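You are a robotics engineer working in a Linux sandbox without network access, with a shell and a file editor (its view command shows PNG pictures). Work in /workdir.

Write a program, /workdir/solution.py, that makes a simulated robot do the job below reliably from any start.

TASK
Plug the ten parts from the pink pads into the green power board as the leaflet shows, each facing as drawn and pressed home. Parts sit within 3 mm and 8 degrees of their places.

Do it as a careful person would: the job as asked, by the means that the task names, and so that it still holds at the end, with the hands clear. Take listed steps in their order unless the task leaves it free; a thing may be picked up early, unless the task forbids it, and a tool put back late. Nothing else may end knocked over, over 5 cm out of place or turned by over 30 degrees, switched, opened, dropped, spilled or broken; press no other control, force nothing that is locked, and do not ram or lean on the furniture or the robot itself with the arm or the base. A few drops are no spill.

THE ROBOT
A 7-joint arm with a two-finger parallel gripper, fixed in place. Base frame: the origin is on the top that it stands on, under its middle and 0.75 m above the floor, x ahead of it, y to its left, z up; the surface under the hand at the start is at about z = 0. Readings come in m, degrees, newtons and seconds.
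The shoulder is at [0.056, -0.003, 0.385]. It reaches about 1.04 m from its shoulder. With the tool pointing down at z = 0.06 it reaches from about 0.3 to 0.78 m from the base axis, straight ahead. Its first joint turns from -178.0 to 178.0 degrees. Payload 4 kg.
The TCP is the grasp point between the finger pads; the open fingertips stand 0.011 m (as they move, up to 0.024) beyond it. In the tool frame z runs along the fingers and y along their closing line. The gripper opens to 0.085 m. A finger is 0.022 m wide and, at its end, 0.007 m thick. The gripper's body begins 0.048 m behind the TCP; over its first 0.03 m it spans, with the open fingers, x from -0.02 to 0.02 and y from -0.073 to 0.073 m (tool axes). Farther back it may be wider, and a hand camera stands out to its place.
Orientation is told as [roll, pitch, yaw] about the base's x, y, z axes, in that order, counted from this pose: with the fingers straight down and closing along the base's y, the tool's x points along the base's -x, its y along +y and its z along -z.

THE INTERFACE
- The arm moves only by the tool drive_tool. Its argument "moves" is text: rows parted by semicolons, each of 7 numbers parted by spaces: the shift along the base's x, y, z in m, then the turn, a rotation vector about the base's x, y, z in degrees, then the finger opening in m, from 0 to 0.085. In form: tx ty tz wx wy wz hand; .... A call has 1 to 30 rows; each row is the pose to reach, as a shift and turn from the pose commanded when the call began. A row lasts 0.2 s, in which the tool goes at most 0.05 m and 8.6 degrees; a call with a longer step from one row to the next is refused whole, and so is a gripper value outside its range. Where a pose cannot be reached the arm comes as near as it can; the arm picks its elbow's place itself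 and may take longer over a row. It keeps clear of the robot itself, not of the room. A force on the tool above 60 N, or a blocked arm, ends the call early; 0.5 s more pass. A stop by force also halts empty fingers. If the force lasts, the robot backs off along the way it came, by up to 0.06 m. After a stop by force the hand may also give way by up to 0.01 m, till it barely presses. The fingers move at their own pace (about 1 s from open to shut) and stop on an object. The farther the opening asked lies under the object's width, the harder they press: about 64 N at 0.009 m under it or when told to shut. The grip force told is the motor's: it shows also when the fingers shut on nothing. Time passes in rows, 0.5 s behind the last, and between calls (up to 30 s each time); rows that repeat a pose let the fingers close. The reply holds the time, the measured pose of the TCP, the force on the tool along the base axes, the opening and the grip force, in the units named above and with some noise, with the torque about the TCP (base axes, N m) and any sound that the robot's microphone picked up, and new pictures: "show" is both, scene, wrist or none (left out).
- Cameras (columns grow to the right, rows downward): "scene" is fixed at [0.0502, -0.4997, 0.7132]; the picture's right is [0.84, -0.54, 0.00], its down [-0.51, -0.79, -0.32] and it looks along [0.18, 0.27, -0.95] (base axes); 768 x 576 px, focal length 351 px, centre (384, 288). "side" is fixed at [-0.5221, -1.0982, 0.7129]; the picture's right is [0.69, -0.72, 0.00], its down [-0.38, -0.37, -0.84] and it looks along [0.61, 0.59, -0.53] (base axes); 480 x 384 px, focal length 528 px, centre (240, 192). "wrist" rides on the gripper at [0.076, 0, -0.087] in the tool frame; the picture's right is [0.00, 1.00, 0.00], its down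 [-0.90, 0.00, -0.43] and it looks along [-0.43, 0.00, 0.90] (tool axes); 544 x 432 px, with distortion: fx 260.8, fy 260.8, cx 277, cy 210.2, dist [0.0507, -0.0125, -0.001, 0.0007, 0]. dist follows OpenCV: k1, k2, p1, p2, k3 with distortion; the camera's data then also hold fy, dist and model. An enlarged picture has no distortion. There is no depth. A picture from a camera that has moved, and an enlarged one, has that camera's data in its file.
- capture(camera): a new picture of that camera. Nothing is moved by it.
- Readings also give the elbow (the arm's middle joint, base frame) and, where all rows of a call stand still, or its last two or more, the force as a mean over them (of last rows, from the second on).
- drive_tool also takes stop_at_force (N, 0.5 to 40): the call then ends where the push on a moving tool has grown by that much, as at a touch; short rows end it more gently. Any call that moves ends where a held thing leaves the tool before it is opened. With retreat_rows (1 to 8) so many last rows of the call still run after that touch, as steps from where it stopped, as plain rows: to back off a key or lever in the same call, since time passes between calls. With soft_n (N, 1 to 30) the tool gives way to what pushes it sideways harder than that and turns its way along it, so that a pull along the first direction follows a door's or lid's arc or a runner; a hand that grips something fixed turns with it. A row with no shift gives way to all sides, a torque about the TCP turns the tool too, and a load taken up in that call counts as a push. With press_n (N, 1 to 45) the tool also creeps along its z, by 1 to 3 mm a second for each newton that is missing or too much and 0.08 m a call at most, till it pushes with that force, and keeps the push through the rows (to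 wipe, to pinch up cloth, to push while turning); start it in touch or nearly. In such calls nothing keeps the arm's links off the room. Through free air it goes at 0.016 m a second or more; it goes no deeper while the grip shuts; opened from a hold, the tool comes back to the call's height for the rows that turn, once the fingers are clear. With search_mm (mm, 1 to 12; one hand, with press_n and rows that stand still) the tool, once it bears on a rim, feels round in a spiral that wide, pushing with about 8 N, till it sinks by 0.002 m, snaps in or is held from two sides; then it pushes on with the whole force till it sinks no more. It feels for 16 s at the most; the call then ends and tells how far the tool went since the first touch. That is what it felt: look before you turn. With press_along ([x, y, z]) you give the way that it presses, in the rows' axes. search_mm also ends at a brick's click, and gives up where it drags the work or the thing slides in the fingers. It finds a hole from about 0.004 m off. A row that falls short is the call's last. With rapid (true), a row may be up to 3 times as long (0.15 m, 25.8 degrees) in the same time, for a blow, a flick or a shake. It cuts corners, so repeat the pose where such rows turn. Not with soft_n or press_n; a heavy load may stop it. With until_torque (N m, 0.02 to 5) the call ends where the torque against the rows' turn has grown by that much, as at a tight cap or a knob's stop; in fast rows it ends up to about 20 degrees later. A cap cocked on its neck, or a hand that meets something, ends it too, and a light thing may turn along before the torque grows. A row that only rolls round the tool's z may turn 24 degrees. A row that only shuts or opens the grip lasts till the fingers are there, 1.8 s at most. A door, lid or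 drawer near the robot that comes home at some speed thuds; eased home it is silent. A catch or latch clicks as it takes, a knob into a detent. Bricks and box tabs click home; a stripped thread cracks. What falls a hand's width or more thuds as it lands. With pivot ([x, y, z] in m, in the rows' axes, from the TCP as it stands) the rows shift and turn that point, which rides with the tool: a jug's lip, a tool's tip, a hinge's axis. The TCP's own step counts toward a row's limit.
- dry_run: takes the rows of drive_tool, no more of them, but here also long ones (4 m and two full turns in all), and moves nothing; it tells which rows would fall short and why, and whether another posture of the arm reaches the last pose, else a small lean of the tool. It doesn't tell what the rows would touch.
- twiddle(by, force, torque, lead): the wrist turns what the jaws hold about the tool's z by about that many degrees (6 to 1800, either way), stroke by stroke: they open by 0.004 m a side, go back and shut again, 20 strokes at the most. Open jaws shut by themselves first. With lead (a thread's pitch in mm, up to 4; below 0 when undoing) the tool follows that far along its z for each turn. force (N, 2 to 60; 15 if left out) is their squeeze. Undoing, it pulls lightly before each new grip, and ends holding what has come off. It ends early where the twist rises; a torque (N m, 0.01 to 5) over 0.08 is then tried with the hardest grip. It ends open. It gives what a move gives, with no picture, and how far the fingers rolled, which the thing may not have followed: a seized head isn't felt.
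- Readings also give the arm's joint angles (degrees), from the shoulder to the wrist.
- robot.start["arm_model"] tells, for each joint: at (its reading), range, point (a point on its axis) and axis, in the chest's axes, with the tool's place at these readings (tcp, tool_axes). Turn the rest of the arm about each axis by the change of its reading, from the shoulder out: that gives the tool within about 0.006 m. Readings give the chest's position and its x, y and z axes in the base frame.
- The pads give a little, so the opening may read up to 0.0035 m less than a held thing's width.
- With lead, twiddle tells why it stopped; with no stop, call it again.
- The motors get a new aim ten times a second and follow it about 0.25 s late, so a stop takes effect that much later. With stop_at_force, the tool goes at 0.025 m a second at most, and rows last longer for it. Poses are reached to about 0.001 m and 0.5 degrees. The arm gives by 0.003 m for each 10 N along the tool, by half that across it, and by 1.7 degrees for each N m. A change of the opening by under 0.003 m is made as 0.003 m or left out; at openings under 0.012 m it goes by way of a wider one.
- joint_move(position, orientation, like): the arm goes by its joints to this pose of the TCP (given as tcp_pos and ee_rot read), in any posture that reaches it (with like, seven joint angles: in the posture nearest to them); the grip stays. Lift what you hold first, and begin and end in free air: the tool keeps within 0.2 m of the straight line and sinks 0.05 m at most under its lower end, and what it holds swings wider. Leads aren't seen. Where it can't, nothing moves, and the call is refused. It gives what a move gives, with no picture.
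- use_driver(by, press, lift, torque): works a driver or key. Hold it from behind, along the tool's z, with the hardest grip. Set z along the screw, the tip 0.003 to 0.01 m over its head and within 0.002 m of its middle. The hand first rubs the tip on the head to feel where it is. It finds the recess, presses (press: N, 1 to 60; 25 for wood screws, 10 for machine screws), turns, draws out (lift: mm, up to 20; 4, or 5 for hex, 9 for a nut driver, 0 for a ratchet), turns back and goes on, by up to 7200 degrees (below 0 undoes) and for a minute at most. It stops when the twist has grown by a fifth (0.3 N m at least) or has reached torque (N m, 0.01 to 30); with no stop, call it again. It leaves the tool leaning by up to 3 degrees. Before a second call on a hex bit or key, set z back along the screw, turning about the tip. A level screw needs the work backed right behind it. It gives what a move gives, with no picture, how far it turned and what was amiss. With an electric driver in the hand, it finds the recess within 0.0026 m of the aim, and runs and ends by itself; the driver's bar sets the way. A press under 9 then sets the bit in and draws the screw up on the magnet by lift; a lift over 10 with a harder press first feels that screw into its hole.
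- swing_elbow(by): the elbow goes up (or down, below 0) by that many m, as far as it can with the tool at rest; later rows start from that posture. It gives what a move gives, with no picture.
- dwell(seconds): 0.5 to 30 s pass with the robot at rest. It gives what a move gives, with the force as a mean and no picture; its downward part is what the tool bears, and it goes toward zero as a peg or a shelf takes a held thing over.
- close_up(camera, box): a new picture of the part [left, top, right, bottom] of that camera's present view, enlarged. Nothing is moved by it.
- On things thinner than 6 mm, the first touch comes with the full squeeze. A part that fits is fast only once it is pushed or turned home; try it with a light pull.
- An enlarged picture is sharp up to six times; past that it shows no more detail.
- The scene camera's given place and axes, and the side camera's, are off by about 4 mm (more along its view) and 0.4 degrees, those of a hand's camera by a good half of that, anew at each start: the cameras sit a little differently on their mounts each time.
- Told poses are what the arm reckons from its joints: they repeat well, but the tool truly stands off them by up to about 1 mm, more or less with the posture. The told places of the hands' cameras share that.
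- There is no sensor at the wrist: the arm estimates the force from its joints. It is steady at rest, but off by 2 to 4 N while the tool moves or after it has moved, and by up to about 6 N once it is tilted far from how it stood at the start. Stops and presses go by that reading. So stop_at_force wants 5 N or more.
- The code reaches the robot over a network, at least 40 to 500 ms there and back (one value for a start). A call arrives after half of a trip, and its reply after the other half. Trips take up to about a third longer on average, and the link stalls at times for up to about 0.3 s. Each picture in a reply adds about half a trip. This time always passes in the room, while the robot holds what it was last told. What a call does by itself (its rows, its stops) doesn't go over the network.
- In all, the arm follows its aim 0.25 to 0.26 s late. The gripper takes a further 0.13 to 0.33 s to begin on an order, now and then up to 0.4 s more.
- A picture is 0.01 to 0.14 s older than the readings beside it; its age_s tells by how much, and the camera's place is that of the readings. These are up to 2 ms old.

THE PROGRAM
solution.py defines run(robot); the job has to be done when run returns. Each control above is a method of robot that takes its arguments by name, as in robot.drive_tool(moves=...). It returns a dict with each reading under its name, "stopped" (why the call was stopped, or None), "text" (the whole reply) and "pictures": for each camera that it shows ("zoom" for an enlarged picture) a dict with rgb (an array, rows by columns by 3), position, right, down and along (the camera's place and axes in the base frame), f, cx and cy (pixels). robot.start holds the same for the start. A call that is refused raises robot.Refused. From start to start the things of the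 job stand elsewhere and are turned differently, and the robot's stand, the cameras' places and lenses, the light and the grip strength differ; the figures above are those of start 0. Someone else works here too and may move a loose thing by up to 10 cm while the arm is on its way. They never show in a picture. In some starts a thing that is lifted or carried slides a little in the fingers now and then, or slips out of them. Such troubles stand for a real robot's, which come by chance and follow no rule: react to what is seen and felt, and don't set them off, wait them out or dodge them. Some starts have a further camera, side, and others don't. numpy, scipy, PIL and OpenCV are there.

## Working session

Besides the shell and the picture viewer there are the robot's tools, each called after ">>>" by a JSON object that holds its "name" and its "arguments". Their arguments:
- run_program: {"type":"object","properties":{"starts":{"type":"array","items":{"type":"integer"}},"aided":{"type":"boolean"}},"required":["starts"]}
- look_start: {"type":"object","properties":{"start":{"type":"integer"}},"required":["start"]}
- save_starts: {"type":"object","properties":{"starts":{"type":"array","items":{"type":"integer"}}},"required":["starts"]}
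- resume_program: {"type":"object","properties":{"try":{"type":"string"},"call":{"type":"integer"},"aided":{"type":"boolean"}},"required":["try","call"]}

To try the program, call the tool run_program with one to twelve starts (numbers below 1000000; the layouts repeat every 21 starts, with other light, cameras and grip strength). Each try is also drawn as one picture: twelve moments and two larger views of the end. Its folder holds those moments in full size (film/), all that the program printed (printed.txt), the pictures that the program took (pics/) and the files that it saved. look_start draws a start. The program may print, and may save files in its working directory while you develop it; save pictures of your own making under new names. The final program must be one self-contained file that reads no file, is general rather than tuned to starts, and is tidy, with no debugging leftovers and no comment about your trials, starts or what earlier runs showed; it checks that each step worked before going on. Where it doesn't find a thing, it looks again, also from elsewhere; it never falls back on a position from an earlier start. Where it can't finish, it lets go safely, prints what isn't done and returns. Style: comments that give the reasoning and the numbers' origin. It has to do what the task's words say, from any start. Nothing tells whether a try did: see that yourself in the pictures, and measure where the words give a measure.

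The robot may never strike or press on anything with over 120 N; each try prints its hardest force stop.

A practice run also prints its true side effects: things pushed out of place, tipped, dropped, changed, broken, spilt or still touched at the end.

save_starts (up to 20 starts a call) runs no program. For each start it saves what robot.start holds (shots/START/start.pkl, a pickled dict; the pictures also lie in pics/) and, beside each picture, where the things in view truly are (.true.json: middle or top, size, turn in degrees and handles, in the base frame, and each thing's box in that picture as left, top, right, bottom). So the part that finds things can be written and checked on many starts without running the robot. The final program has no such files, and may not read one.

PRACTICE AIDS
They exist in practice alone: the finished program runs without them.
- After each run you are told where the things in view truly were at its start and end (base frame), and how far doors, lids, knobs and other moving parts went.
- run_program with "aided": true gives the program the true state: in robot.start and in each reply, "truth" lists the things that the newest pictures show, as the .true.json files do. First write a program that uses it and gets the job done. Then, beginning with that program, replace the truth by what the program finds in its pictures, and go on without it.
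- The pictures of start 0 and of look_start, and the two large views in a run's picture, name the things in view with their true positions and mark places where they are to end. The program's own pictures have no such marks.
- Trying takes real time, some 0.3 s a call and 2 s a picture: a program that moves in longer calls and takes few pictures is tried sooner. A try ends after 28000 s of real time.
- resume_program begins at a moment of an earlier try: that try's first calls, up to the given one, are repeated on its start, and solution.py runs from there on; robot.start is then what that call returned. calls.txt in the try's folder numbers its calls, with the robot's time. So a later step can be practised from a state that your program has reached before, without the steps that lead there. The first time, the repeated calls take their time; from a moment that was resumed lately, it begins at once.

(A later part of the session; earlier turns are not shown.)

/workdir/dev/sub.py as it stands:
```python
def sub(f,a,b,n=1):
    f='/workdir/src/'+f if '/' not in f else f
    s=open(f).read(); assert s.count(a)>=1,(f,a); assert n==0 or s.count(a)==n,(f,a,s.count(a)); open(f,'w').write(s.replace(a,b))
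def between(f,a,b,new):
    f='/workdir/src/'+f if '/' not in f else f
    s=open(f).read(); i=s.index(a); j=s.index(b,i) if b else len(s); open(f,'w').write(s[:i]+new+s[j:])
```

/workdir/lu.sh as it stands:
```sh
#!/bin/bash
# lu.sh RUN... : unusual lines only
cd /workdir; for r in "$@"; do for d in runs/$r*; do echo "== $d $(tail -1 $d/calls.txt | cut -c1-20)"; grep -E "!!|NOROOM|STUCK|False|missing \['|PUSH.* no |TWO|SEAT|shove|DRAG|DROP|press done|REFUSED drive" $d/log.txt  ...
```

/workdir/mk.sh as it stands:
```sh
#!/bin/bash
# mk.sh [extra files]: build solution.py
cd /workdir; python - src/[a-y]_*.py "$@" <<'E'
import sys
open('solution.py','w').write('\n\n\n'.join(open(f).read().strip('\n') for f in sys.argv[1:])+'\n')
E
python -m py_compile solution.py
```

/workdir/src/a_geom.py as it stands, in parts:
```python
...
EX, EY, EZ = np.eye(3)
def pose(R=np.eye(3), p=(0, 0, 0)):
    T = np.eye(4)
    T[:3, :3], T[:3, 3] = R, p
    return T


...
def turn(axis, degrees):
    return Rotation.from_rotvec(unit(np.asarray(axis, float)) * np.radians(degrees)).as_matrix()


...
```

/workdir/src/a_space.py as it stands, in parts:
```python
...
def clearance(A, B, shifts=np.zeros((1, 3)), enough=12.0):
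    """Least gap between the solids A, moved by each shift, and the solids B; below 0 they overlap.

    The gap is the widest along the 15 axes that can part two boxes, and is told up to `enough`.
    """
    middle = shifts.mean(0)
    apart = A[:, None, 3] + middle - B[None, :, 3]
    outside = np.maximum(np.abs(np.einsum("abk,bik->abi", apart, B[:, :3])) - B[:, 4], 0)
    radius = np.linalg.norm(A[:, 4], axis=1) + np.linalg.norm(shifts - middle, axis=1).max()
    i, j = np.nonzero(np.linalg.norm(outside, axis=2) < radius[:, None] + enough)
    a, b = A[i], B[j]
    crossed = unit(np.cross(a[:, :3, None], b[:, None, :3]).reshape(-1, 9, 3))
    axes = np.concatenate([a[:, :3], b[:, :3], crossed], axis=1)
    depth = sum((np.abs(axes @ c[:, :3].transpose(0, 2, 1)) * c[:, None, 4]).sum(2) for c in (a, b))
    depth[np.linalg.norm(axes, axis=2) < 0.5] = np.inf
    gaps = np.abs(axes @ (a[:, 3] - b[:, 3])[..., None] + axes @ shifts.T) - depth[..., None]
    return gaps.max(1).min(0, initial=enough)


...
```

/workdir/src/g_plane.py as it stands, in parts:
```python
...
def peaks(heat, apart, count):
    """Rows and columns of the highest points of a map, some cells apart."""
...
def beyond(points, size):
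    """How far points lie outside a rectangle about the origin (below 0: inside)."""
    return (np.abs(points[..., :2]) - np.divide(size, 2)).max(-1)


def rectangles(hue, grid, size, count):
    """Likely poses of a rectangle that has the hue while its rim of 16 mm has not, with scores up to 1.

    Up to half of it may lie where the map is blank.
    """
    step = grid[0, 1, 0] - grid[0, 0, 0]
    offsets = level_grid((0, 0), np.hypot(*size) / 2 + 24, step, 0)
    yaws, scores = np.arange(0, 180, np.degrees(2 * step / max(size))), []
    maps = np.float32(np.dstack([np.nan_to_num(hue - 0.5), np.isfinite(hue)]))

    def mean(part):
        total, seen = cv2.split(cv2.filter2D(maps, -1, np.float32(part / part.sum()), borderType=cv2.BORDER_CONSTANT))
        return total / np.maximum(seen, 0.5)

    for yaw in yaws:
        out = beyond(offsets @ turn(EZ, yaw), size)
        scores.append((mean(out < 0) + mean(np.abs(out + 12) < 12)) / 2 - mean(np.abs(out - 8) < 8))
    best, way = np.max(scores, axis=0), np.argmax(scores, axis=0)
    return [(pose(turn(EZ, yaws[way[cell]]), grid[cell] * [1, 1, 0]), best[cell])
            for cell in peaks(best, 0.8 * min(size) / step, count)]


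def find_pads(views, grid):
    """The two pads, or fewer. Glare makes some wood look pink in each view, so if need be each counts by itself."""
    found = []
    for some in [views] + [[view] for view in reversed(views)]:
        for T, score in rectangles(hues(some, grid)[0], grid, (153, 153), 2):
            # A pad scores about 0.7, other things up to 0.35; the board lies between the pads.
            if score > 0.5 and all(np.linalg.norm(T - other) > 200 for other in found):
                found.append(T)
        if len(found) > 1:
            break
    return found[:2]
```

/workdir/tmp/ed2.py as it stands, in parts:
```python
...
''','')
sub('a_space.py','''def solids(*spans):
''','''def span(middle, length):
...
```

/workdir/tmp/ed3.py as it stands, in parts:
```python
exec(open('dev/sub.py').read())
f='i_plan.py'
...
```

>>> {"name": "run_program", "arguments": {"starts": [312,313,314,315,316,317,318,319,320,321,322,323]}}

```text
start 312: the program ran to its end; ended at 1190 s after 771 calls; force stops 0; side effects: none; picture: runs/056_start312/film.png
truly, at the start (base frame, m): power board middle [0.032, -0.408, 0.016], turned -177.0 degrees; controller module middle [0.1, -0.19, 0.018], turned -92.0 degrees; display module middle [0.093, -0.265, 0.018], turned -2.0 degrees; driver module middle [0.046, -0.179, 0.022], turned -2.0 degrees; driver module middle [0.037, -0.263, 0.022], turned -92.0 degrees; radio module middle [-0.01, -0.219, 0.03], turned -92.0 degrees; relay middle [0.07, -0.557, 0.009], turned -179.0 degrees; relay middle [0.112, -0.686, 0.025], turned -2.0 degrees; red blade fuse middle [0.058, -0.684, 0.02], turned -92.0 degrees; blue blade fuse middle [0.003, -0.673, 0.008], turned -50.0 degrees; terminal plug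 middle [0.009, -0.707, 0.013], turned 169.0 degrees; soldering iron middle [0.404, -0.31, 0.036], turned 0.0 degrees; brass wool middle [0.33, -0.39, 0.022], slid to -0.0 (shut 0.0, open 0.012); fume extractor switch middle [0.52, -0.495, 0.149], turned to -10.0 degrees (shut -10.0, open 10.0); brass tip cleaner middle [0.33, -0.39, 0.015], turned -90.0 degrees; extractor rotor middle [0.513, -0.45, 0.074], turned to 0.0 degrees (shut 0.0, open 360.0)
truly, at the end (base frame, m): power board middle [0.032, -0.408, 0.016], turned -177.0 degrees; controller module middle [0.097, -0.434, 0.032], turned -177.0 degrees; display module middle [0.092, -0.377, 0.032], turned -177.0 degrees; driver module middle [0.039, -0.38, 0.035], turned -177.0 degrees; driver module middle [0.042, -0.44, 0.035], turned -177.0 degrees; radio module middle [0.001, -0.453, 0.044], turned -176.0 degrees; relay middle [-0.004, -0.37, 0.039], turned -177.0 degrees; relay middle [-0.001, -0.412, 0.039], turned -177.0 degrees; red blade fuse middle [-0.043, -0.455, 0.034], turned -177.0 degrees; blue blade fuse middle [-0.045, -0.417, 0.034], turned 3.0 degrees; terminal plug middle [-0.048, -0.373, 0.035], turned -176.0 degrees; lamp circuit board middle [0.225, -0.42, 0.011], turned -99.0 degrees; solder reel middle [0.215, -0.325, 0.011], turned -90.0 degrees; pin header offcut middle [0.273, -0.481, 0.001], turned -60.0 degrees; pliers middle [0.208, -0.583, 0.008], turned -73.0 degrees; brass wool middle [0.33, -0.39, 0.022], slid to -0.0 (shut 0.0, open 0.012)
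truly, parts that move: brass wool slides from 0 (shut) to 12 (open) mm: -0 at the start, -0 to -0 on the way, -0 at the end; fume extractor switch turns from -10 (shut) to 10 (open) degrees: -10 at the start, -10 to -10 on the way, -10 at the end; extractor rotor turns from 0 (shut) to 360 (open) degrees: 0 at the start, 0 to 0 on the way, 0 at the end; soldering station switch turns from -10 (shut) to 10 (open) degrees: -10 at the start, -10 to -10 on the way, -10 at the end
All ten parts are plugged in.
[1, 1, 1, 1, 1, 1, 1, 1, 1, 1] 1762 s real

start 313: the program ran to its end; ended at 1099 s after 720 calls; force stops 0; side effects: none; picture: runs/056_start313/film.png
truly, at the start (base frame, m): power board middle [0.033, -0.42, 0.016], turned -93.0 degrees; controller module middle [0.076, -0.183, 0.018], turned -89.0 degrees; display module middle [0.074, -0.258, 0.018], turned 1.0 degrees; driver module middle [0.022, -0.175, 0.022], turned 1.0 degrees; driver module middle [0.018, -0.259, 0.022], turned -89.0 degrees; radio module middle [-0.032, -0.217, 0.03], turned -89.0 degrees; relay middle [0.031, -0.642, 0.014], turned -103.0 degrees; relay middle [0.094, -0.684, 0.025], turned -5.0 degrees; red blade fuse middle [0.04, -0.68, 0.02], turned -95.0 degrees; blue blade fuse middle [0.002, -0.578, 0.008], turned 93.0 degrees; terminal plug middle [0.136, -0.656, 0.01], turned 1.0 degrees; module pad middle [0.025, -0.217, 0.011], turned -89.0 degrees; relay pad middle [0.048, -0.638, 0.009], turned -95.0 degrees
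truly, at the end (base frame, m): power board middle [0.034, -0.421, 0.016], turned -93.0 degrees; controller module middle [0.067, -0.36, 0.032], turned -93.0 degrees; display module middle [0.009, -0.358, 0.032], turned -93.0 degrees; driver module middle [0.006, -0.412, 0.035], turned -93.0 degrees; driver module middle [0.066, -0.414, 0.035], turned -93.0 degrees; radio module middle [0.075, -0.457, 0.045], turned -93.0 degrees; relay middle [0.034, -0.455, 0.039], turned -93.0 degrees; relay middle [-0.008, -0.453, 0.039], turned -93.0 degrees; red blade fuse middle [0.072, -0.501, 0.034], turned 87.0 degrees; blue blade fuse middle [0.034, -0.499, 0.034], turned 87.0 degrees; terminal plug middle [-0.01, -0.497, 0.035], turned -93.0 degrees; pin header offcut middle [0.176, -0.361, 0.001], turned -110.0 degrees; lamp circuit board middle [0.225, -0.42, 0.011], turned -99.0 degrees; solder reel middle [0.215, -0.325, 0.011], turned -90.0 degrees; module pad middle [0.025, -0.216, 0.011], turned -89.0 degrees; relay pad middle [0.048, -0.638, 0.009], turned -95.0 degrees
truly, parts that move: brass wool slides from 0 (shut) to 12 (open) mm: -0 at the start, -0 to -0 on the way, -0 at the end
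the blue fuse (15 A) is not where it was; looking again
All ten parts are plugged in.
[1, 1, 1, 1, 1, 1, 1, 1, 1, 1] 1795 s real

start 314: the program ran to its end; ended at 1047 s after 669 calls; force stops 0; side effects: none; picture: runs/056_start314/film.png
truly, at the start (base frame, m): power board middle [0.036, -0.422, 0.016], turned -93.0 degrees; controller module middle [0.11, -0.164, 0.018], turned -87.0 degrees; display module middle [0.11, -0.239, 0.018], turned 3.0 degrees; driver module middle [0.055, -0.158, 0.022], turned 3.0 degrees; driver module middle [0.054, -0.242, 0.022], turned -87.0 degrees; radio module middle [0.003, -0.203, 0.03], turned -87.0 degrees; relay middle [0.041, -0.576, 0.014], turned 127.0 degrees; relay middle [0.102, -0.676, 0.025], turned 5.0 degrees; red blade fuse middle [0.048, -0.681, 0.02], turned -85.0 degrees; blue blade fuse middle [0.119, -0.706, 0.008], turned 89.0 degrees; terminal plug middle [0.077, -0.565, 0.013], turned 46.0 degrees
truly, at the end (base frame, m): power board middle [0.037, -0.423, 0.016], turned -93.0 degrees; controller module middle [0.07, -0.362, 0.032], turned -93.0 degrees; display module middle [0.012, -0.359, 0.032], turned -93.0 degrees; driver module middle [0.009, -0.413, 0.035], turned -94.0 degrees; driver module middle [0.069, -0.417, 0.035], turned -93.0 degrees; radio module middle [0.077, -0.459, 0.044], turned -94.0 degrees; relay middle [0.037, -0.457, 0.039], turned -94.0 degrees; relay middle [-0.005, -0.454, 0.039], turned -93.0 degrees; red blade fuse middle [0.074, -0.503, 0.034], turned -94.0 degrees; blue blade fuse middle [0.036, -0.501, 0.034], turned -94.0 degrees; terminal plug middle [-0.008, -0.498, 0.035], turned -94.0 degrees; lamp circuit board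 middle [0.225, -0.42, 0.011], turned -99.0 degrees; solder reel middle [0.215, -0.325, 0.011], turned -90.0 degrees; pliers middle [0.208, -0.583, 0.008], turned -73.0 degrees; relay pad middle [0.048, -0.639, 0.009], turned -85.0 degrees; module pad middle [0.06, -0.2, 0.011], turned -87.0 degrees
truly, parts that move: brass wool slides from 0 (shut) to 12 (open) mm: -0 at the start, -0 to -0 on the way, -0 at the end; rover switch turns from -10 (shut) to 10 (open) degrees: -10 at the start, -10 to -10 on the way, -10 at the end
All ten parts are plugged in.
[1, 1, 1, 1, 1, 1, 1, 1, 1, 1] 1722 s real

start 315: the program ran to its end; ended at 1261 s after 748 calls; force stops 0; side effects: none; picture: runs/056_start315/film.png
truly, at the start (base frame, m): power board middle [0.026, -0.425, 0.016], turned -94.0 degrees; controller module middle [0.083, -0.174, 0.018], turned -93.0 degrees; display module middle [0.075, -0.248, 0.018], turned -3.0 degrees; driver module middle [0.029, -0.162, 0.022], turned -3.0 degrees; driver module middle [0.019, -0.245, 0.022], turned -93.0 degrees; radio module middle [-0.028, -0.201, 0.03], turned -93.0 degrees; relay middle [0.04, -0.597, 0.025], turned -4.0 degrees; relay middle [0.091, -0.685, 0.025], turned -4.0 degrees; red blade fuse middle [0.037, -0.681, 0.02], turned -94.0 degrees; blue blade fuse middle [0.125, -0.659, 0.008], turned 47.0 degrees; terminal plug middle [0.027, -0.63, 0.013], turned -9.0 degrees; soldering iron middle [0.404, -0.31, 0.036], turned 0.0 degrees; brass wool middle [0.33, -0.39, 0.022], slid to -0.0 (shut 0.0, open 0.012); brass tip cleaner middle [0.33, -0.39, 0.015], turned -90.0 degrees; fume extractor switch middle [0.52, -0.495, 0.149], turned to -10.0 degrees (shut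 -10.0, open 10.0); soldering station switch middle [0.458, -0.19, 0.091], turned to -10.0 degrees (shut -10.0, open 10.0)
truly, at the end (base frame, m): power board middle [0.026, -0.426, 0.016], turned -94.0 degrees; controller module middle [0.06, -0.365, 0.032], turned -93.0 degrees; display module middle [0.002, -0.362, 0.032], turned -94.0 degrees; driver module middle [-0.002, -0.416, 0.035], turned -94.0 degrees; driver module middle [0.058, -0.42, 0.035], turned -94.0 degrees; radio module middle [0.066, -0.463, 0.044], turned -94.0 degrees; relay middle [-0.016, -0.457, 0.039], turned -93.0 degrees; relay middle [0.026, -0.46, 0.039], turned -94.0 degrees; red blade fuse middle [0.063, -0.506, 0.034], turned -93.0 degrees; blue blade fuse middle [0.025, -0.504, 0.034], turned -93.0 degrees; terminal plug middle [-0.019, -0.501, 0.035], turned -94.0 degrees; lamp circuit board middle [0.225, -0.42, 0.011], turned -99.0 degrees; pliers middle [0.208, -0.583, 0.008], turned -73.0 degrees; solder reel middle [0.215, -0.325, 0.011], turned -90.0 degrees; brass wool middle [0.33, -0.39, 0.022], slid to -0.0 (shut 0.0, open 0.012); brass tip cleaner middle [0.33, -0.39, 0.015], turned -90.0 degrees
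truly, parts that move: brass wool slides from 0 (shut) to 12 (open) mm: -0 at the start, -0 to -0 on the way, -0 at the end; fume extractor switch turns from -10 (shut) to 10 (open) degrees: -10 at the start, -10 to -10 on the way, -10 at the end; soldering station switch turns from -10 (shut) to 10 (open) degrees: -10 at the start, -10 to -10 on the way, -10 at the end; rover switch turns from -10 (shut) to 10 (open) degrees: -10 at the start, -10 to -10 on the way, -10 at the end
the part slipped out of the fingers; looking again
All ten parts are plugged in.
[1, 1, 1, 1, 1, 1, 1, 1, 1, 1] 1943 s real

start 316: the program ran to its end; ended at 2602 s after 1561 calls; force stops 0; side effects: pb block on the floor; picture: runs/056_start316/film.png
truly, at the start (base frame, m): power board middle [0.34, -0.269, 0.016], turned -45.0 degrees; controller module middle [0.197, -0.06, 0.018], turned -45.0 degrees; display module middle [0.288, -0.119, 0.012], turned -156.0 degrees; driver module middle [0.153, -0.092, 0.022], turned 45.0 degrees; driver module middle [0.209, -0.186, 0.014], turned -94.0 degrees; radio module middle [0.144, -0.16, 0.03], turned -45.0 degrees; relay middle [0.581, -0.383, 0.01], turned 32.0 degrees; relay middle [0.553, -0.418, 0.025], turned 45.0 degrees; red blade fuse middle [0.515, -0.457, 0.02], turned -45.0 degrees; blue blade fuse middle [0.416, -0.37, 0.002], turned 54.0 degrees; terminal plug middle [0.47, -0.532, 0.01], turned 1.0 degrees; pliers middle [0.559, -0.265, 0.008], turned -28.0 degrees; relay pad middle [0.488, -0.424, 0.009], turned -45.0 degrees; lamp circuit board middle [0.456, -0.138, 0.011], turned -54.0 degrees; pin header offcut middle [0.38, -0.13, 0.001], turned -65.0 degrees; solder reel middle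 [0.382, -0.078, 0.011], turned -45.0 degrees
truly, at the end (base frame, m): power board middle [0.34, -0.269, 0.016], turned -45.0 degrees; controller module middle [0.317, -0.203, 0.032], turned -45.0 degrees; display module middle [0.276, -0.245, 0.032], turned -45.0 degrees; driver module middle [0.357, -0.241, 0.035], turned -45.0 degrees; driver module middle [0.315, -0.283, 0.035], turned -45.0 degrees; radio module middle [0.394, -0.263, 0.044], turned -45.0 degrees; relay middle [0.365, -0.291, 0.039], turned -45.0 degrees; relay middle [0.336, -0.321, 0.039], turned -45.0 degrees; red blade fuse middle [0.425, -0.294, 0.034], turned -45.0 degrees; blue blade fuse middle [0.398, -0.321, 0.034], turned 135.0 degrees; terminal plug middle [0.838, -0.708, -0.743], turned 112.0 degrees; lamp circuit board middle [0.456, -0.138, 0.011], turned -54.0 degrees; solder reel middle [0.382, -0.078, 0.011], turned -45.0 degrees; pliers middle [0.559, -0.265, 0.008], turned -28.0 degrees; relay pad middle [0.488, -0.424, 0.009], turned -45.0 degrees; module pad middle [0.184, -0.12, 0.011], turned -45.0 degrees
truly, parts that move: brass wool slides from 0 (shut) to 12 (open) mm: -0 at the start, -0 to -0 on the way, -0 at the end; rover switch turns from -10 (shut) to 10 (open) degrees: -10 at the start, -10 to -10 on the way, -10 at the end; right drive wheel turns from 0 (shut) to 360 (open) degrees: 0 at the start, 0 to 0 on the way, 0 at the end; charge button slides from 0 (shut) to 1 (open) mm: -0 at the start, -0 to -0 on the way, -0 at the end; fume extractor switch turns from -10 (shut) to 10 (open) degrees: -10 at the start, -10 to -10 on the way, -10 at the end
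the part slipped out of the fingers; looking again
the terminal plug (POWER) is nowhere in sight; looking again
the terminal plug (POWER) is nowhere in sight
the terminal plug (POWER) is nowhere in sight; looking again
the terminal plug (POWER) is nowhere in sight
the terminal plug (POWER) is nowhere in sight; looking again
the terminal plug (POWER) is nowhere in sight
Not plugged in: terminal plug (POWER)
[1, 1, 1, 1, 1, 1, 1, 1, 1, 0] 3409 s real

start 317: the program ran to its end; ended at 1075 s after 656 calls; force stops 0; side effects: none; picture: runs/056_start317/film.png
truly, at the start (base frame, m): power board middle [0.042, -0.427, 0.016], turned -92.0 degrees; controller module middle [0.097, -0.186, 0.018], turned -92.0 degrees; display module middle [0.09, -0.26, 0.018], turned -2.0 degrees; driver module middle [0.043, -0.175, 0.022], turned -2.0 degrees; driver module middle [0.034, -0.259, 0.022], turned -92.0 degrees; radio module middle [-0.013, -0.215, 0.03], turned -92.0 degrees; relay middle [0.043, -0.567, 0.013], turned 135.0 degrees; relay middle [0.106, -0.689, 0.025], turned -1.0 degrees; red blade fuse middle [0.052, -0.688, 0.02], turned -91.0 degrees; blue blade fuse middle [0.108, -0.579, 0.008], turned -1.0 degrees; terminal plug middle [0.004, -0.733, 0.009], turned 124.0 degrees; module pad middle [0.044, -0.217, 0.011], turned -92.0 degrees
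truly, at the end (base frame, m): power board middle [0.042, -0.428, 0.016], turned -92.0 degrees; controller module middle [0.075, -0.367, 0.032], turned -92.0 degrees; display module middle [0.017, -0.365, 0.032], turned -93.0 degrees; driver module middle [0.015, -0.419, 0.035], turned -92.0 degrees; driver module middle [0.075, -0.421, 0.035], turned -92.0 degrees; radio module middle [0.084, -0.464, 0.044], turned -92.0 degrees; relay middle [0.043, -0.462, 0.039], turned -92.0 degrees; relay middle [0.001, -0.46, 0.039], turned -93.0 degrees; red blade fuse middle [0.081, -0.508, 0.034], turned 88.0 degrees; blue blade fuse middle [0.043, -0.506, 0.034], turned 89.0 degrees; terminal plug middle [-0.001, -0.504, 0.035], turned -92.0 degrees; pin header offcut middle [0.176, -0.361, 0.001], turned -110.0 degrees; lamp circuit board middle [0.225, -0.42, 0.011], turned -99.0 degrees; solder reel middle [0.215, -0.325, 0.011], turned -90.0 degrees; pin header offcut middle [0.273, -0.481, 0.001], turned -60.0 degrees; brass wool middle [0.33, -0.39, 0.022], slid to -0.0 (shut 0.0, open 0.012)
truly, parts that move: brass wool slides from 0 (shut) to 12 (open) mm: -0 at the start, -0 to -0 on the way, -0 at the end
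All ten parts are plugged in.
[1, 1, 1, 1, 1, 1, 1, 1, 1, 1] 1733 s real

start 318: the program ran to its end; ended at 1176 s after 656 calls; force stops 0; side effects: none; picture: runs/056_start318/film.png
truly, at the start (base frame, m): power board middle [0.057, -0.43, 0.016], turned -99.0 degrees; controller module middle [0.099, -0.184, 0.018], turned -96.0 degrees; display module middle [0.121, -0.279, 0.01], turned 94.0 degrees; driver module middle [0.046, -0.17, 0.022], turned -6.0 degrees; driver module middle [0.031, -0.253, 0.022], turned -96.0 degrees; radio module middle [-0.013, -0.206, 0.03], turned -96.0 degrees; relay middle [0.032, -0.578, 0.014], turned -12.0 degrees; relay middle [0.095, -0.687, 0.025], turned 0.0 degrees; red blade fuse middle [0.041, -0.687, 0.02], turned -90.0 degrees; blue blade fuse middle [0.129, -0.685, 0.007], turned 47.0 degrees; terminal plug middle [-0.009, -0.684, 0.013], turned 105.0 degrees; relay pad middle [0.045, -0.645, 0.009], turned -90.0 degrees; module pad middle [0.043, -0.212, 0.011], turned -96.0 degrees
truly, at the end (base frame, m): power board middle [0.057, -0.431, 0.016], turned -99.0 degrees; controller module middle [0.096, -0.374, 0.032], turned -99.0 degrees; display module middle [0.039, -0.366, 0.032], turned -99.0 degrees; driver module middle [0.031, -0.419, 0.035], turned -99.0 degrees; driver module middle [0.09, -0.428, 0.035], turned -99.0 degrees; radio module middle [0.094, -0.472, 0.044], turned -100.0 degrees; relay middle [0.054, -0.465, 0.039], turned -100.0 degrees; relay middle [0.012, -0.458, 0.039], turned -100.0 degrees; red blade fuse middle [0.086, -0.515, 0.034], turned -99.0 degrees; blue blade fuse middle [0.049, -0.509, 0.034], turned -99.0 degrees; terminal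 plug middle [0.005, -0.502, 0.035], turned -99.0 degrees; pin header offcut middle [0.176, -0.361, 0.001], turned -110.0 degrees; module pad middle [0.044, -0.212, 0.011], turned -96.0 degrees; relay pad middle [0.045, -0.644, 0.009], turned -90.0 degrees; lamp circuit board middle [0.225, -0.42, 0.011], turned -99.0 degrees; solder reel middle [0.215, -0.325, 0.011], turned -90.0 degrees
truly, parts that move: brass wool slides from 0 (shut) to 12 (open) mm: -0 at the start, -0 to -0 on the way, -0 at the end; rover switch turns from -10 (shut) to 10 (open) degrees: -10 at the start, -10 to -10 on the way, -10 at the end
All ten parts are plugged in.
[1, 1, 1, 1, 1, 1, 1, 1, 1, 1] 1726 s real

start 319: the program ran to its end; ended at 2200 s after 1156 calls; force stops 0; side effects: none; picture: runs/056_start319/film.png
truly, at the start (base frame, m): power board middle [0.018, -0.434, 0.016], turned -89.0 degrees; controller module middle [0.064, -0.172, 0.018], turned -86.0 degrees; display module middle [0.065, -0.247, 0.018], turned 4.0 degrees; driver module middle [0.009, -0.167, 0.022], turned 4.0 degrees; driver module middle [0.009, -0.251, 0.022], turned -86.0 degrees; radio module middle [-0.042, -0.212, 0.03], turned -86.0 degrees; relay middle [0.126, -0.731, 0.012], turned -29.0 degrees; relay middle [0.093, -0.686, 0.025], turned -1.0 degrees; red blade fuse middle [0.039, -0.684, 0.02], turned -91.0 degrees; blue blade fuse middle [-0.026, -0.71, 0.008], turned 68.0 degrees; terminal plug middle [0.035, -0.616, 0.013], turned -97.0 degrees; lamp circuit board middle [0.225, -0.42, 0.011], turned -99.0 degrees; pin header offcut middle [0.176, -0.361, 0.001], turned -110.0 degrees; pliers middle [0.208, -0.583, 0.008], turned -73.0 degrees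; solder reel middle [0.215, -0.325, 0.011], turned -90.0 degrees; pin header offcut middle [0.273, -0.481, 0.001], turned -60.0 degrees
truly, at the end (base frame, m): power board middle [0.018, -0.435, 0.016], turned -89.0 degrees; controller module middle [0.047, -0.372, 0.032], turned -89.0 degrees; display module middle [-0.011, -0.374, 0.032], turned -89.0 degrees; driver module middle [0.05, -0.426, 0.035], turned -89.0 degrees; driver module middle [-0.01, -0.428, 0.035], turned -88.0 degrees; radio module middle [0.061, -0.468, 0.044], turned -89.0 degrees; relay middle [0.021, -0.469, 0.039], turned -89.0 degrees; relay middle [-0.021, -0.47, 0.039], turned -89.0 degrees; red blade fuse middle [0.061, -0.512, 0.034], turned -89.0 degrees; blue blade fuse middle [0.023, -0.513, 0.034], turned 91.0 degrees; terminal plug middle [-0.021, -0.514, 0.035], turned -88.0 degrees; module pad middle [0.015, -0.208, 0.011], turned -86.0 degrees; pin header offcut middle [0.176, -0.361, 0.001], turned -110.0 degrees; relay pad middle [0.044, -0.642, 0.009], turned -91.0 degrees; lamp circuit board middle [0.225, -0.42, 0.011], turned -99.0 degrees; solder reel middle [0.215, -0.325, 0.011], turned -90.0 degrees
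truly, parts that move: rover switch turns from -10 (shut) to 10 (open) degrees: -10 at the start, -10 to -10 on the way, -10 at the end; brass wool slides from 0 (shut) to 12 (open) mm: -0 at the start, -0 to -0 on the way, -0 at the end
the part slipped out of the fingers; looking again
the place is out of reach; looking again
the place is out of reach; looking again
the relay (RELAY 1) is not where it was; looking again
the part slipped out of the fingers; looking again
All ten parts are plugged in.
[1, 1, 1, 1, 1, 1, 1, 1, 1, 1] 3041 s real

start 320: the program did not end by itself; ended at 943 s after 541 calls; force stops 0; side effects: none; picture: runs/056_start320/film.png
truly, at the start (base frame, m): power board middle [0.07, -0.418, 0.016], turned -91.0 degrees; controller module middle [0.099, -0.175, 0.018], turned -93.0 degrees; display module middle [0.09, -0.249, 0.018], turned -3.0 degrees; driver module middle [0.045, -0.162, 0.022], turned -3.0 degrees; driver module middle [0.034, -0.246, 0.022], turned -93.0 degrees; radio module middle [-0.012, -0.201, 0.03], turned -93.0 degrees; relay middle [-0.001, -0.66, 0.014], turned -131.0 degrees; relay middle [0.103, -0.668, 0.025], turned 0.0 degrees; red blade fuse middle [0.049, -0.668, 0.02], turned -90.0 degrees; blue blade fuse middle [0.065, -0.7, 0.008], turned 73.0 degrees; terminal plug middle [0.01, -0.564, 0.013], turned 86.0 degrees; lamp circuit board middle [0.225, -0.42, 0.011], turned -99.0 degrees; pin header offcut middle [0.273, -0.481, 0.001], turned -60.0 degrees; pliers middle [0.208, -0.583, 0.008], turned -73.0 degrees; pin header offcut middle [0.176, -0.361, 0.001], turned -110.0 degrees; brass wool middle [0.33, -0.39, 0.022], slid to -0.0 (shut 0.0, open 0.012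)
truly, at the end (base frame, m): power board middle [0.071, -0.419, 0.016], turned -91.0 degrees; controller module middle [0.101, -0.357, 0.032], turned -91.0 degrees; display module middle [0.043, -0.357, 0.032], turned -91.0 degrees; driver module middle [0.043, -0.411, 0.035], turned -91.0 degrees; driver module middle [0.103, -0.412, 0.035], turned -91.0 degrees; radio module middle [0.113, -0.454, 0.044], turned -91.0 degrees; relay middle [0.072, -0.453, 0.039], turned -91.0 degrees; relay middle [0.03, -0.453, 0.039], turned -91.0 degrees; red blade fuse middle [0.112, -0.498, 0.034], turned -91.0 degrees; blue blade fuse middle [-0.05, -0.233, 0.002], turned 87.0 degrees; terminal plug middle [0.01, -0.564, 0.013], turned 86.0 degrees; pliers middle [0.208, -0.583, 0.008], turned -73.0 degrees; relay pad middle [0.053, -0.626, 0.009], turned -90.0 degrees; pin header offcut middle [0.273, -0.481, 0.001], turned -60.0 degrees; lamp circuit board middle [0.225, -0.42, 0.011], turned -99.0 degrees; blue wire offcut middle [0.277, -0.683, 0.001]
truly, parts that move: brass wool slides from 0 (shut) to 12 (open) mm: -0 at the start, -0 to -0 on the way, -0 at the end
the part slipped out of the fingers; looking again

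start 321: the program ran to its end; ended at 1191 s after 780 calls; force stops 0; side effects: none; picture: runs/056_start321/film.png
truly, at the start (base frame, m): power board middle [0.05, -0.43, 0.016], turned -90.0 degrees; controller module middle [0.081, -0.174, 0.018], turned -87.0 degrees; display module middle [0.119, -0.264, 0.01], turned -106.0 degrees; driver module middle [0.026, -0.168, 0.022], turned 3.0 degrees; driver module middle [0.025, -0.252, 0.022], turned -87.0 degrees; radio module middle [-0.026, -0.213, 0.03], turned -87.0 degrees; relay middle [0.037, -0.571, 0.014], turned -5.0 degrees; relay middle [0.095, -0.687, 0.025], turned 0.0 degrees; red blade fuse middle [0.041, -0.687, 0.02], turned -90.0 degrees; blue blade fuse middle [0.15, -0.714, 0.002], turned -74.0 degrees; terminal plug middle [0.037, -0.732, 0.007], turned 179.0 degrees; soldering iron middle [0.404, -0.31, 0.036], turned 0.0 degrees; brass wool middle [0.33, -0.39, 0.022], slid to -0.0 (shut 0.0, open 0.012); fume extractor switch middle [0.52, -0.495, 0.149], turned to -10.0 degrees (shut -10.0, open 10.0); brass tip cleaner middle [0.33, -0.39, 0.015], turned -90.0 degrees; soldering station switch middle [0.458, -0.19, 0.091], turned to -10.0 degrees (shut -10.0, open 10.0)
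truly, at the end (base frame, m): power board middle [0.05, -0.431, 0.016], turned -90.0 degrees; controller module middle [0.08, -0.369, 0.032], turned -90.0 degrees; display module middle [0.022, -0.37, 0.032], turned -90.0 degrees; driver module middle [0.022, -0.424, 0.035], turned -90.0 degrees; driver module middle [0.082, -0.424, 0.035], turned -90.0 degrees; radio module middle [0.092, -0.466, 0.045], turned -90.0 degrees; relay middle [0.01, -0.465, 0.039], turned -91.0 degrees; relay middle [0.052, -0.466, 0.039], turned -90.0 degrees; red blade fuse middle [0.091, -0.51, 0.034], turned 90.0 degrees; blue blade fuse middle [0.053, -0.51, 0.034], turned 90.0 degrees; terminal plug middle [0.009, -0.51, 0.035], turned -91.0 degrees; pin header offcut middle [0.176, -0.361, 0.001], turned -110.0 degrees; module pad middle [0.031, -0.21, 0.011], turned -87.0 degrees; lamp circuit board middle [0.225, -0.42, 0.011], turned -99.0 degrees; solder reel middle [0.215, -0.325, 0.011], turned -90.0 degrees; relay pad middle [0.044, -0.645, 0.009], turned -90.0 degrees
truly, parts that move: brass wool slides from 0 (shut) to 12 (open) mm: -0 at the start, -0 to -0 on the way, -0 at the end; fume extractor switch turns from -10 (shut) to 10 (open) degrees: -10 at the start, -10 to -10 on the way, -10 at the end; soldering station switch turns from -10 (shut) to 10 (open) degrees: -10 at the start, -10 to -10 on the way, -10 at the end
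All ten parts are plugged in.
[1, 1, 1, 1, 1, 1, 1, 1, 1, 1] 1911 s real

start 322: the program ran to its end; ended at 1145 s after 675 calls; force stops 0; side effects: none; picture: runs/056_start322/film.png
truly, at the start (base frame, m): power board middle [0.337, -0.287, 0.016], turned -48.0 degrees; controller module middle [0.197, -0.06, 0.018], turned -45.0 degrees; display module middle [0.25, -0.143, 0.015], turned -138.0 degrees; driver module middle [0.153, -0.092, 0.022], turned 45.0 degrees; driver module middle [0.284, -0.111, 0.014], turned 46.0 degrees; radio module middle [0.144, -0.16, 0.03], turned -45.0 degrees; relay middle [0.534, -0.341, 0.011], turned 94.0 degrees; relay middle [0.553, -0.418, 0.025], turned 45.0 degrees; red blade fuse middle [0.515, -0.457, 0.02], turned -45.0 degrees; blue blade fuse middle [0.612, -0.427, 0.002], turned -57.0 degrees; terminal plug middle [0.424, -0.455, 0.013], turned 164.0 degrees; pliers middle [0.559, -0.265, 0.008], turned -28.0 degrees; relay pad middle [0.488, -0.424, 0.009], turned -45.0 degrees; lamp circuit board middle [0.456, -0.138, 0.011], turned -54.0 degrees; pin header offcut middle [0.534, -0.147, 0.001], turned -15.0 degrees; pin header offcut middle [0.38, -0.13, 0.001], turned -65.0 degrees
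truly, at the end (base frame, m): power board middle [0.338, -0.287, 0.016], turned -47.0 degrees; controller module middle [0.318, -0.221, 0.032], turned -47.0 degrees; display module middle [0.276, -0.261, 0.032], turned -48.0 degrees; driver module middle [0.356, -0.26, 0.035], turned -47.0 degrees; driver module middle [0.312, -0.301, 0.035], turned -47.0 degrees; radio module middle [0.393, -0.283, 0.044], turned -47.0 degrees; relay middle [0.332, -0.339, 0.039], turned -47.0 degrees; relay middle [0.363, -0.311, 0.039], turned -47.0 degrees; red blade fuse middle [0.422, -0.316, 0.034], turned 133.0 degrees; blue blade fuse middle [0.394, -0.342, 0.034], turned 133.0 degrees; terminal plug middle [0.362, -0.372, 0.035], turned -48.0 degrees; lamp circuit board middle [0.456, -0.138, 0.011], turned -54.0 degrees; pliers middle [0.559, -0.265, 0.008], turned -28.0 degrees; relay pad middle [0.488, -0.424, 0.009], turned -45.0 degrees; solder reel middle [0.382, -0.078, 0.011], turned -45.0 degrees; module pad middle [0.184, -0.12, 0.011], turned -45.0 degrees
truly, parts that move: brass wool slides from 0 (shut) to 12 (open) mm: -0 at the start, -0 to -0 on the way, -0 at the end; rover switch turns from -10 (shut) to 10 (open) degrees: -10 at the start, -10 to -10 on the way, -10 at the end; soldering station switch turns from -10 (shut) to 10 (open) degrees: -10 at the start, -10 to -10 on the way, -10 at the end
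All ten parts are plugged in.
[1, 1, 1, 1, 1, 1, 1, 1, 1, 1] 1739 s real

start 323: the program ran to its end; ended at 1261 s after 684 calls; force stops 0; side effects: none; picture: runs/056_start323/film.png
truly, at the start (base frame, m): power board middle [0.028, -0.424, 0.016], turned -96.0 degrees; controller module middle [0.115, -0.17, 0.018], turned -91.0 degrees; display module middle [0.11, -0.245, 0.018], turned -1.0 degrees; driver module middle [0.061, -0.16, 0.022], turned -1.0 degrees; driver module middle [0.036, -0.265, 0.014], turned -44.0 degrees; radio module middle [0.006, -0.201, 0.03], turned -91.0 degrees; relay middle [0.02, -0.577, 0.014], turned 20.0 degrees; relay middle [0.108, -0.688, 0.025], turned -1.0 degrees; red blade fuse middle [0.054, -0.687, 0.02], turned -91.0 degrees; blue blade fuse middle [0.021, -0.61, 0.008], turned 173.0 degrees; terminal plug middle [0.027, -0.688, 0.013], turned -45.0 degrees; lamp circuit board middle [0.225, -0.42, 0.011], turned -99.0 degrees; pliers middle [0.208, -0.583, 0.008], turned -73.0 degrees; solder reel middle [0.215, -0.325, 0.011], turned -90.0 degrees; relay pad middle [0.059, -0.645, 0.009], turned -91.0 degrees; brass wool middle [0.33, -0.39, 0.022], slid to -0.0 (shut 0.0, open 0.012)
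truly, at the end (base frame, m): power board middle [0.028, -0.425, 0.016], turned -96.0 degrees; controller module middle [0.065, -0.366, 0.032], turned -96.0 degrees; display module middle [0.007, -0.36, 0.032], turned -96.0 degrees; driver module middle [0.061, -0.421, 0.035], turned -96.0 degrees; driver module middle [0.001, -0.414, 0.035], turned -96.0 degrees; radio module middle [0.067, -0.463, 0.044], turned -97.0 degrees; relay middle [0.027, -0.459, 0.039], turned -96.0 degrees; relay middle [-0.015, -0.455, 0.039], turned -96.0 degrees; red blade fuse middle [0.062, -0.507, 0.034], turned 84.0 degrees; blue blade fuse middle [0.024, -0.503, 0.034], turned 84.0 degrees; terminal plug middle [-0.02, -0.498, 0.035], turned -97.0 degrees; pin header offcut middle [0.176, -0.361, 0.001], turned -110.0 degrees; lamp circuit board middle [0.225, -0.42, 0.011], turned -99.0 degrees; solder reel middle [0.215, -0.325, 0.011], turned -90.0 degrees; pin header offcut middle [0.273, -0.481, 0.001], turned -60.0 degrees; brass wool middle [0.33, -0.39, 0.022], slid to -0.0 (shut 0.0, open 0.012)
truly, parts that move: brass wool slides from 0 (shut) to 12 (open) mm: -0 at the start, -0 to -0 on the way, -0 at the end; fume extractor switch turns from -10 (shut) to 10 (open) degrees: -10 at the start, -10 to -10 on the way, -10 at the end
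All ten parts are plugged in.
[1, 1, 1, 1, 1, 1, 1, 1, 1, 1] 1914 s real
```

```bash
cd /workdir; ls runs/056_start320 runs/056_start320/pics | head -20; cat runs/056_start320/printed.txt | tail -20; tail -12 runs/056_start320/calls.txt | cut -c1-260; df -h /workdir | tail -1; free -m
```

```text
runs/056_start320:
calls.txt
film
film.png
pics
printed.txt
solution.py

runs/056_start320/pics:
000_scene.json
000_scene.png
000_side.json
000_side.png
000_wrist.json
000_wrist.png
002_zoom.json
002_zoom.png
005_zoom.json
005_zoom.png
007_zoom.json
the part slipped out of the fingers; looking again
530 925.3 s drive_tool
531 927.1 s drive_tool
532 928.7 s drive_tool
533 932.0 s joint_move
534 934.5 s joint_move
535 934.7 s close_up
536 936.7 s joint_move
537 937.0 s close_up
538 939.0 s joint_move
539 939.3 s close_up
540 942.0 s joint_move
541 942.4 s close_up
/dev/vda        252G  7.5G   74G  10% /
               total        used        free      shared  buff/cache   available
Mem:            3984         352        3421          13         452        3632
Swap:              0           0           0
```

```bash
cd /workdir && grep -n "PLAN terminal" runs/056_start316/log.txt | cut -c1-160; awk '/PLAN terminal/{f=1} f' runs/056_start316/log.txt | head -40 | cut -c1-170; grep -n -i "left the tool" runs/056_start316/calls.txt | cut -c1-400
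```

```text
328:[586] PLAN terminal plug (POWER) at [469.2,-528.1,9.4] tilt90 TWO>90 12s w22.0 bite5.4 ax2 lean 14/5 camup tip [11.8,-2.8,4.0]
[586] PLAN terminal plug (POWER) at [469.2,-528.1,9.4] tilt90 TWO>90 12s w22.0 bite5.4 ax2 lean 14/5 camup tip [11.8,-2.8,4.0]
[587]    grip 28.0 -> 27.6 0N F [-1.4,-0.3,1.1]
[592]    glide z52.4 aim51.9 xy [0.2,0.5] F [-1.0,0.0,1.0] gap27.6 SNAP 
[593]    glide z52.0 aim51.9 xy [-0.2,0.6] F [0.0,1.0,-0.0] gap27.6 SNAP 
[594]    glide z52.0 aim51.9 xy [0.2,-0.8] F [0.0,0.0,0.0] gap27.6 SNAP 
[595]    glide z51.2 aim51.9 xy [-0.5,0.8] F [-1.0,-0.0,1.0] gap27.6 SNAP 
[596]    glide z52.4 aim51.9 xy [-0.3,-0.5] F [0.0,0.0,0.0] gap27.6 SNAP 
[597]    glide z51.9 aim51.9 xy [0.3,-0.1] F [-1.0,1.0,1.0] gap27.6 SNAP 
[598]    glide z33.6 aim33.9 xy [0.1,-0.2] F [-2.0,1.0,2.0] gap27.6 SNAP 
[599]    glide z34.0 aim33.9 xy [0.3,-0.4] F [-1.0,1.0,2.0] gap27.6 SNAP 
[600]    grip 0.0 -> 22.0 46N F [-1.3,0.4,1.8]
[601]   held [0.7,0.1,0.5] [-0.2,0.1,0.7] 0.76 grip 22.0 46N
[603] draw_out done
[603] pick done
[605] !! travel Slipped the part slipped out of the fingers
[605] !! put_down Slipped the part slipped out of the fingers
[609] recovered
[623] board [338.9,-268.2,22.0] -45.0
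[633] spot missing ['terminal plug (POWER)']
[638] spot missing []
[649] inspect terminal plug (POWER) False -0.43/0.60 [331.8,-322.0,39.0]
[649] spot missing ['terminal plug (POWER)']
[653] spot missing []
[657] inspect terminal plug (POWER) False -0.84/0.19 [429.4,-137.5,6.3]
[657] spot missing ['terminal plug (POWER)']
[662] spot missing ['terminal plug (POWER)']
[667] spot missing ['terminal plug (POWER)']
[671] spot missing ['terminal plug (POWER)']
[676] spot missing []
[682] inspect terminal plug (POWER) False -0.47/0.16 [714.8,-239.8,-0.1]
[682] spot missing []
[686] inspect terminal plug (POWER) False -0.75/0.17 [730.1,-281.5,6.3]
[686] spot missing []
[691] inspect terminal plug (POWER) False -0.57/0.19 [715.6,-241.6,13.6]
[698] spot missing ['terminal plug (POWER)']
[703] spot missing []
[707] inspect terminal plug (POWER) False -0.93/0.13 [329.7,-154.2,32.2]
[707] spot missing ['terminal plug (POWER)']
[712] spot missing ['terminal plug (POWER)']
[719] spot missing ['terminal plug (POWER)']
```

View /workdir/runs/056_start316/film.png

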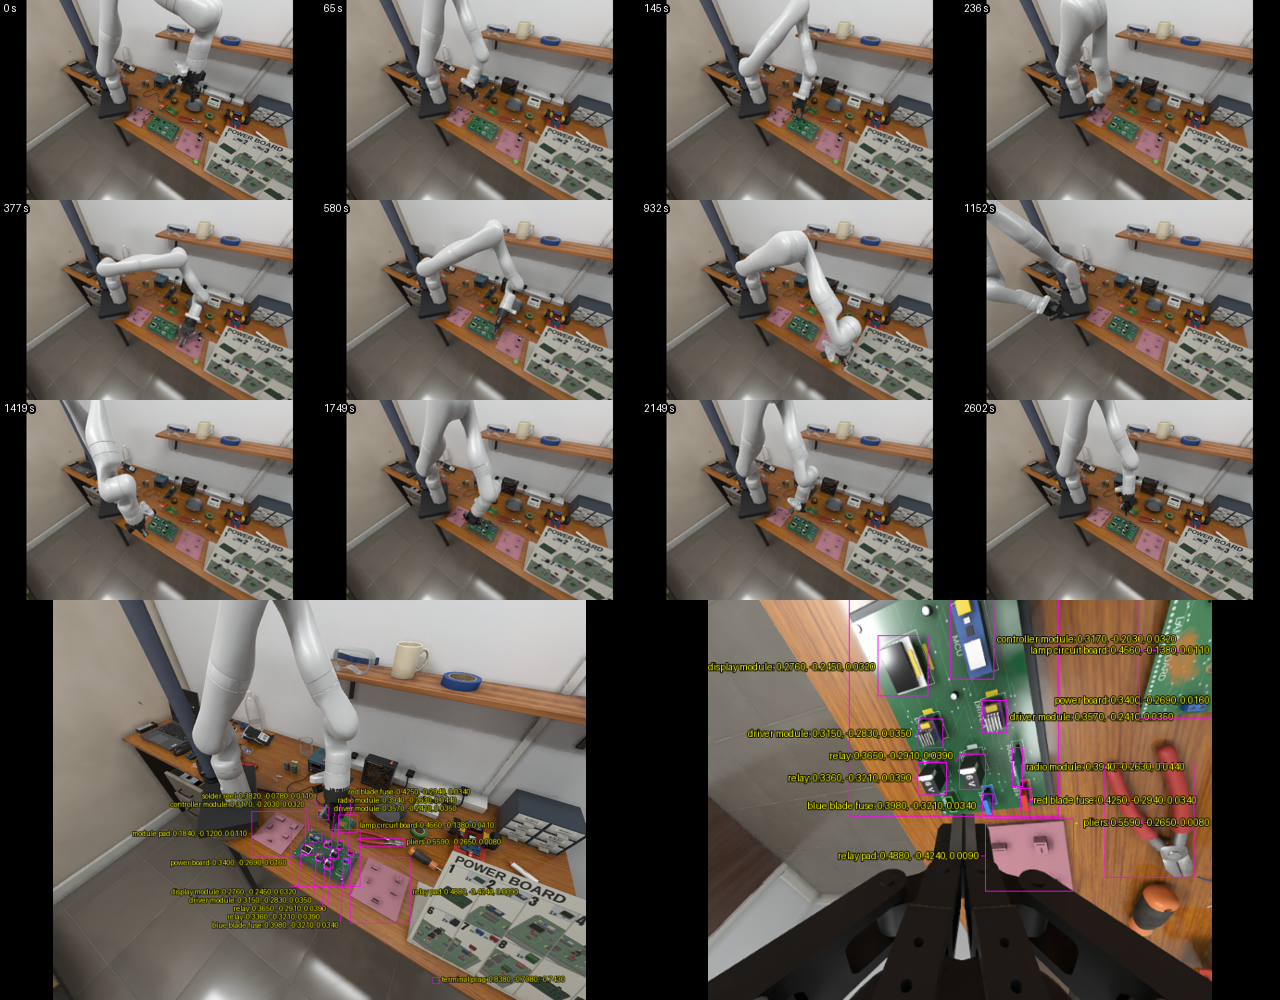

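```bash
cd /workdir && ./lu.sh 056_start319 | cut -c1-170 | head -60
```

```text
== runs/056_start319 1156 2199.4 s close_
[58] !! travel Slipped the part slipped out of the fingers
[58] !! put_down Slipped the part slipped out of the fingers
[91] PLAN controller at [73.7,-637.7,13.5] tilt178 TWO>178 57s w18.0 bite5.1 ax1 lean 2/2 camdn
[125] PLAN controller at [-34.0,-258.6,13.5] tilt178 TWO>90 22s w44.0 bite2.4 ax0 lean 55/35 camdn
[173] !! insert Mishap the place is out of reach
[204] spot missing ['controller']
[221] !! insert Mishap the place is out of reach
[254] spot missing ['controller']
[489] PLAN relay at [129.9,-725.0,14.2] tilt107 TWO>90 20s w21.7 bite6.8 ax0 lean 13/30 camdn
[495] !! pick Mishap the relay is not where it was
[528] PLAN relay at [159.7,-722.6,7.5] tilt90 TWO>90 23s w21.7 bite8.7 ax0 lean 5/5 camup
[592] PUSH relay (-0.0,0.1)7.5@1 7.4@5 7.3@9 7.4@16 7.3@20 7.5@26 [1/7.6] 7.3@1 no 26
[625] PUSH relay (-0.4,0.1)7.4@0 6.8@5 6.9@9 6.9@13 6.8@19 6.9@23 [1/7.0] 6.9@28 [1/7.0] 7.0@33 [1/7.0] 6.9@37
[633] inspect relay False 0.18/0.19 [-0.7,-469.8,45.5]
[657] spot missing ['relay', 'blue fuse (15 A)']
[667] inspect relay False 0.49/0.26 [12.2,-456.3,43.0]
[667] spot missing ['relay']
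[692] PLAN relay at [10.3,-467.3,39.0] tilt115 TWO>90 19s w21.7 bite7.2 ax0 lean 10/15 camup
[703] !! glide Slipped the part slipped out of the fingers
[703] !! draw_out Slipped the part slipped out of the fingers
[703] !! pick Slipped the part slipped out of the fingers
[730] spot missing ['relay']
[739] PLAN relay at [11.5,-460.9,31.8] tilt95 TWO>90 20s w21.7 bite5.9 ax0 lean 10/5 camup
[798] PUSH relay  8.9@13 8.9@1 no 13
[814] PUSH relay  8.1@11 8.2@1 no 11
[824] PUSH relay  8.3@11 8.6@2 no 11
[836] PUSH relay  8.4@12 8.5@2 no 12
[969] PLAN blue fuse at [-29.4,-709.5,7.9] tilt86 TWO>86 6s w19.1 bite2.7 ax0 lean 29/29 camdn
[994] PLAN blue fuse at [99.2,-643.7,7.9] tilt86 SEAT 6s w19.1 bite2.8 ax0 lean 61/25 camdn
[1080] PLAN terminal plug at [38.8,-616.2,12.5] tilt90 TWO>90 9s w22.0 bite6.6 ax2 lean 0/0 camdn
```

```bash
cd /workdir && cat > tmp/ed4.py <<'E'
exec(open('dev/sub.py').read())
sub('a_space.py','''    gaps = np.abs(axes @ (a[:, 3] - b[:, 3])[..., None] + axes @ shifts.T) - depth[..., None]
    return gaps.max(1).min(0, initial=enough)''','''    offsets, least = axes @ (a[:, 3] - b[:, 3])[..., None], np.full(len(shifts), float(enough))
    batch = 5000 // len(shifts) + 1  # so many pairs at a time keep the arrays under a megabyte
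    for first in range(0, len(axes), batch):
        some = np.s_[first:first + batch]
        gaps = np.abs(offsets[some] + axes[some] @ shifts.T) - depth[some, :, None]
        least = np.minimum(least, gaps.max(1).min(0))
    return least''')
sub('g_plane.py','''    yaws, scores = np.arange(0, 180, np.degrees(2 * step / max(size))), []
''','')
between('g_plane.py','''    for yaw in yaws:''','''def find_pads''','''    best, way = np.full(hue.shape, -np.inf), np.zeros(hue.shape)
    for yaw in np.arange(0, 180, np.degrees(2 * step / max(size))):
        out = beyond(offsets @ turn(EZ, yaw), size)
        score = (mean(out < 0) + mean(np.abs(out + 12) < 12)) / 2 - mean(np.abs(out - 8) < 8)
        best, way = np.maximum(score, best), np.where(score > best, yaw, way)
    return [(pose(turn(EZ, way[cell]), grid[cell] * [1, 1, 0]), best[cell])
            for cell in peaks(best, 0.8 * min(size) / step, count)]


''')
E
python tmp/ed4.py; ./mk.sh; time python dev/q21.py
```

```text
py peak 12 now 12
load peak 97 now 97
off peak 108 now 108
views peak 143 now 143
pads peak 157 now 149
stand peak 159 now 147
spot peak 264 now 235
plan controller (MCU) peak 264 now 244
plan display (DISPLAY) peak 264 now 246
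plan driver (DRIVE A) peak 264 now 251
plan driver (DRIVE B) peak 264 now 256
plan radio (RADIO) peak 264 now 258
plan relay (RELAY 1) peak 280 now 280
plan relay (RELAY 2) peak 280 now 280
plan red fuse (10 A) peak 280 now 281
plan blue fuse (15 A) peak 297 now 297
plan terminal plug (POWER) peak 318 now 318
ways peak 323 now 323
real	1m18.556s
user	1m23.786s
sys	0m0.236s
```

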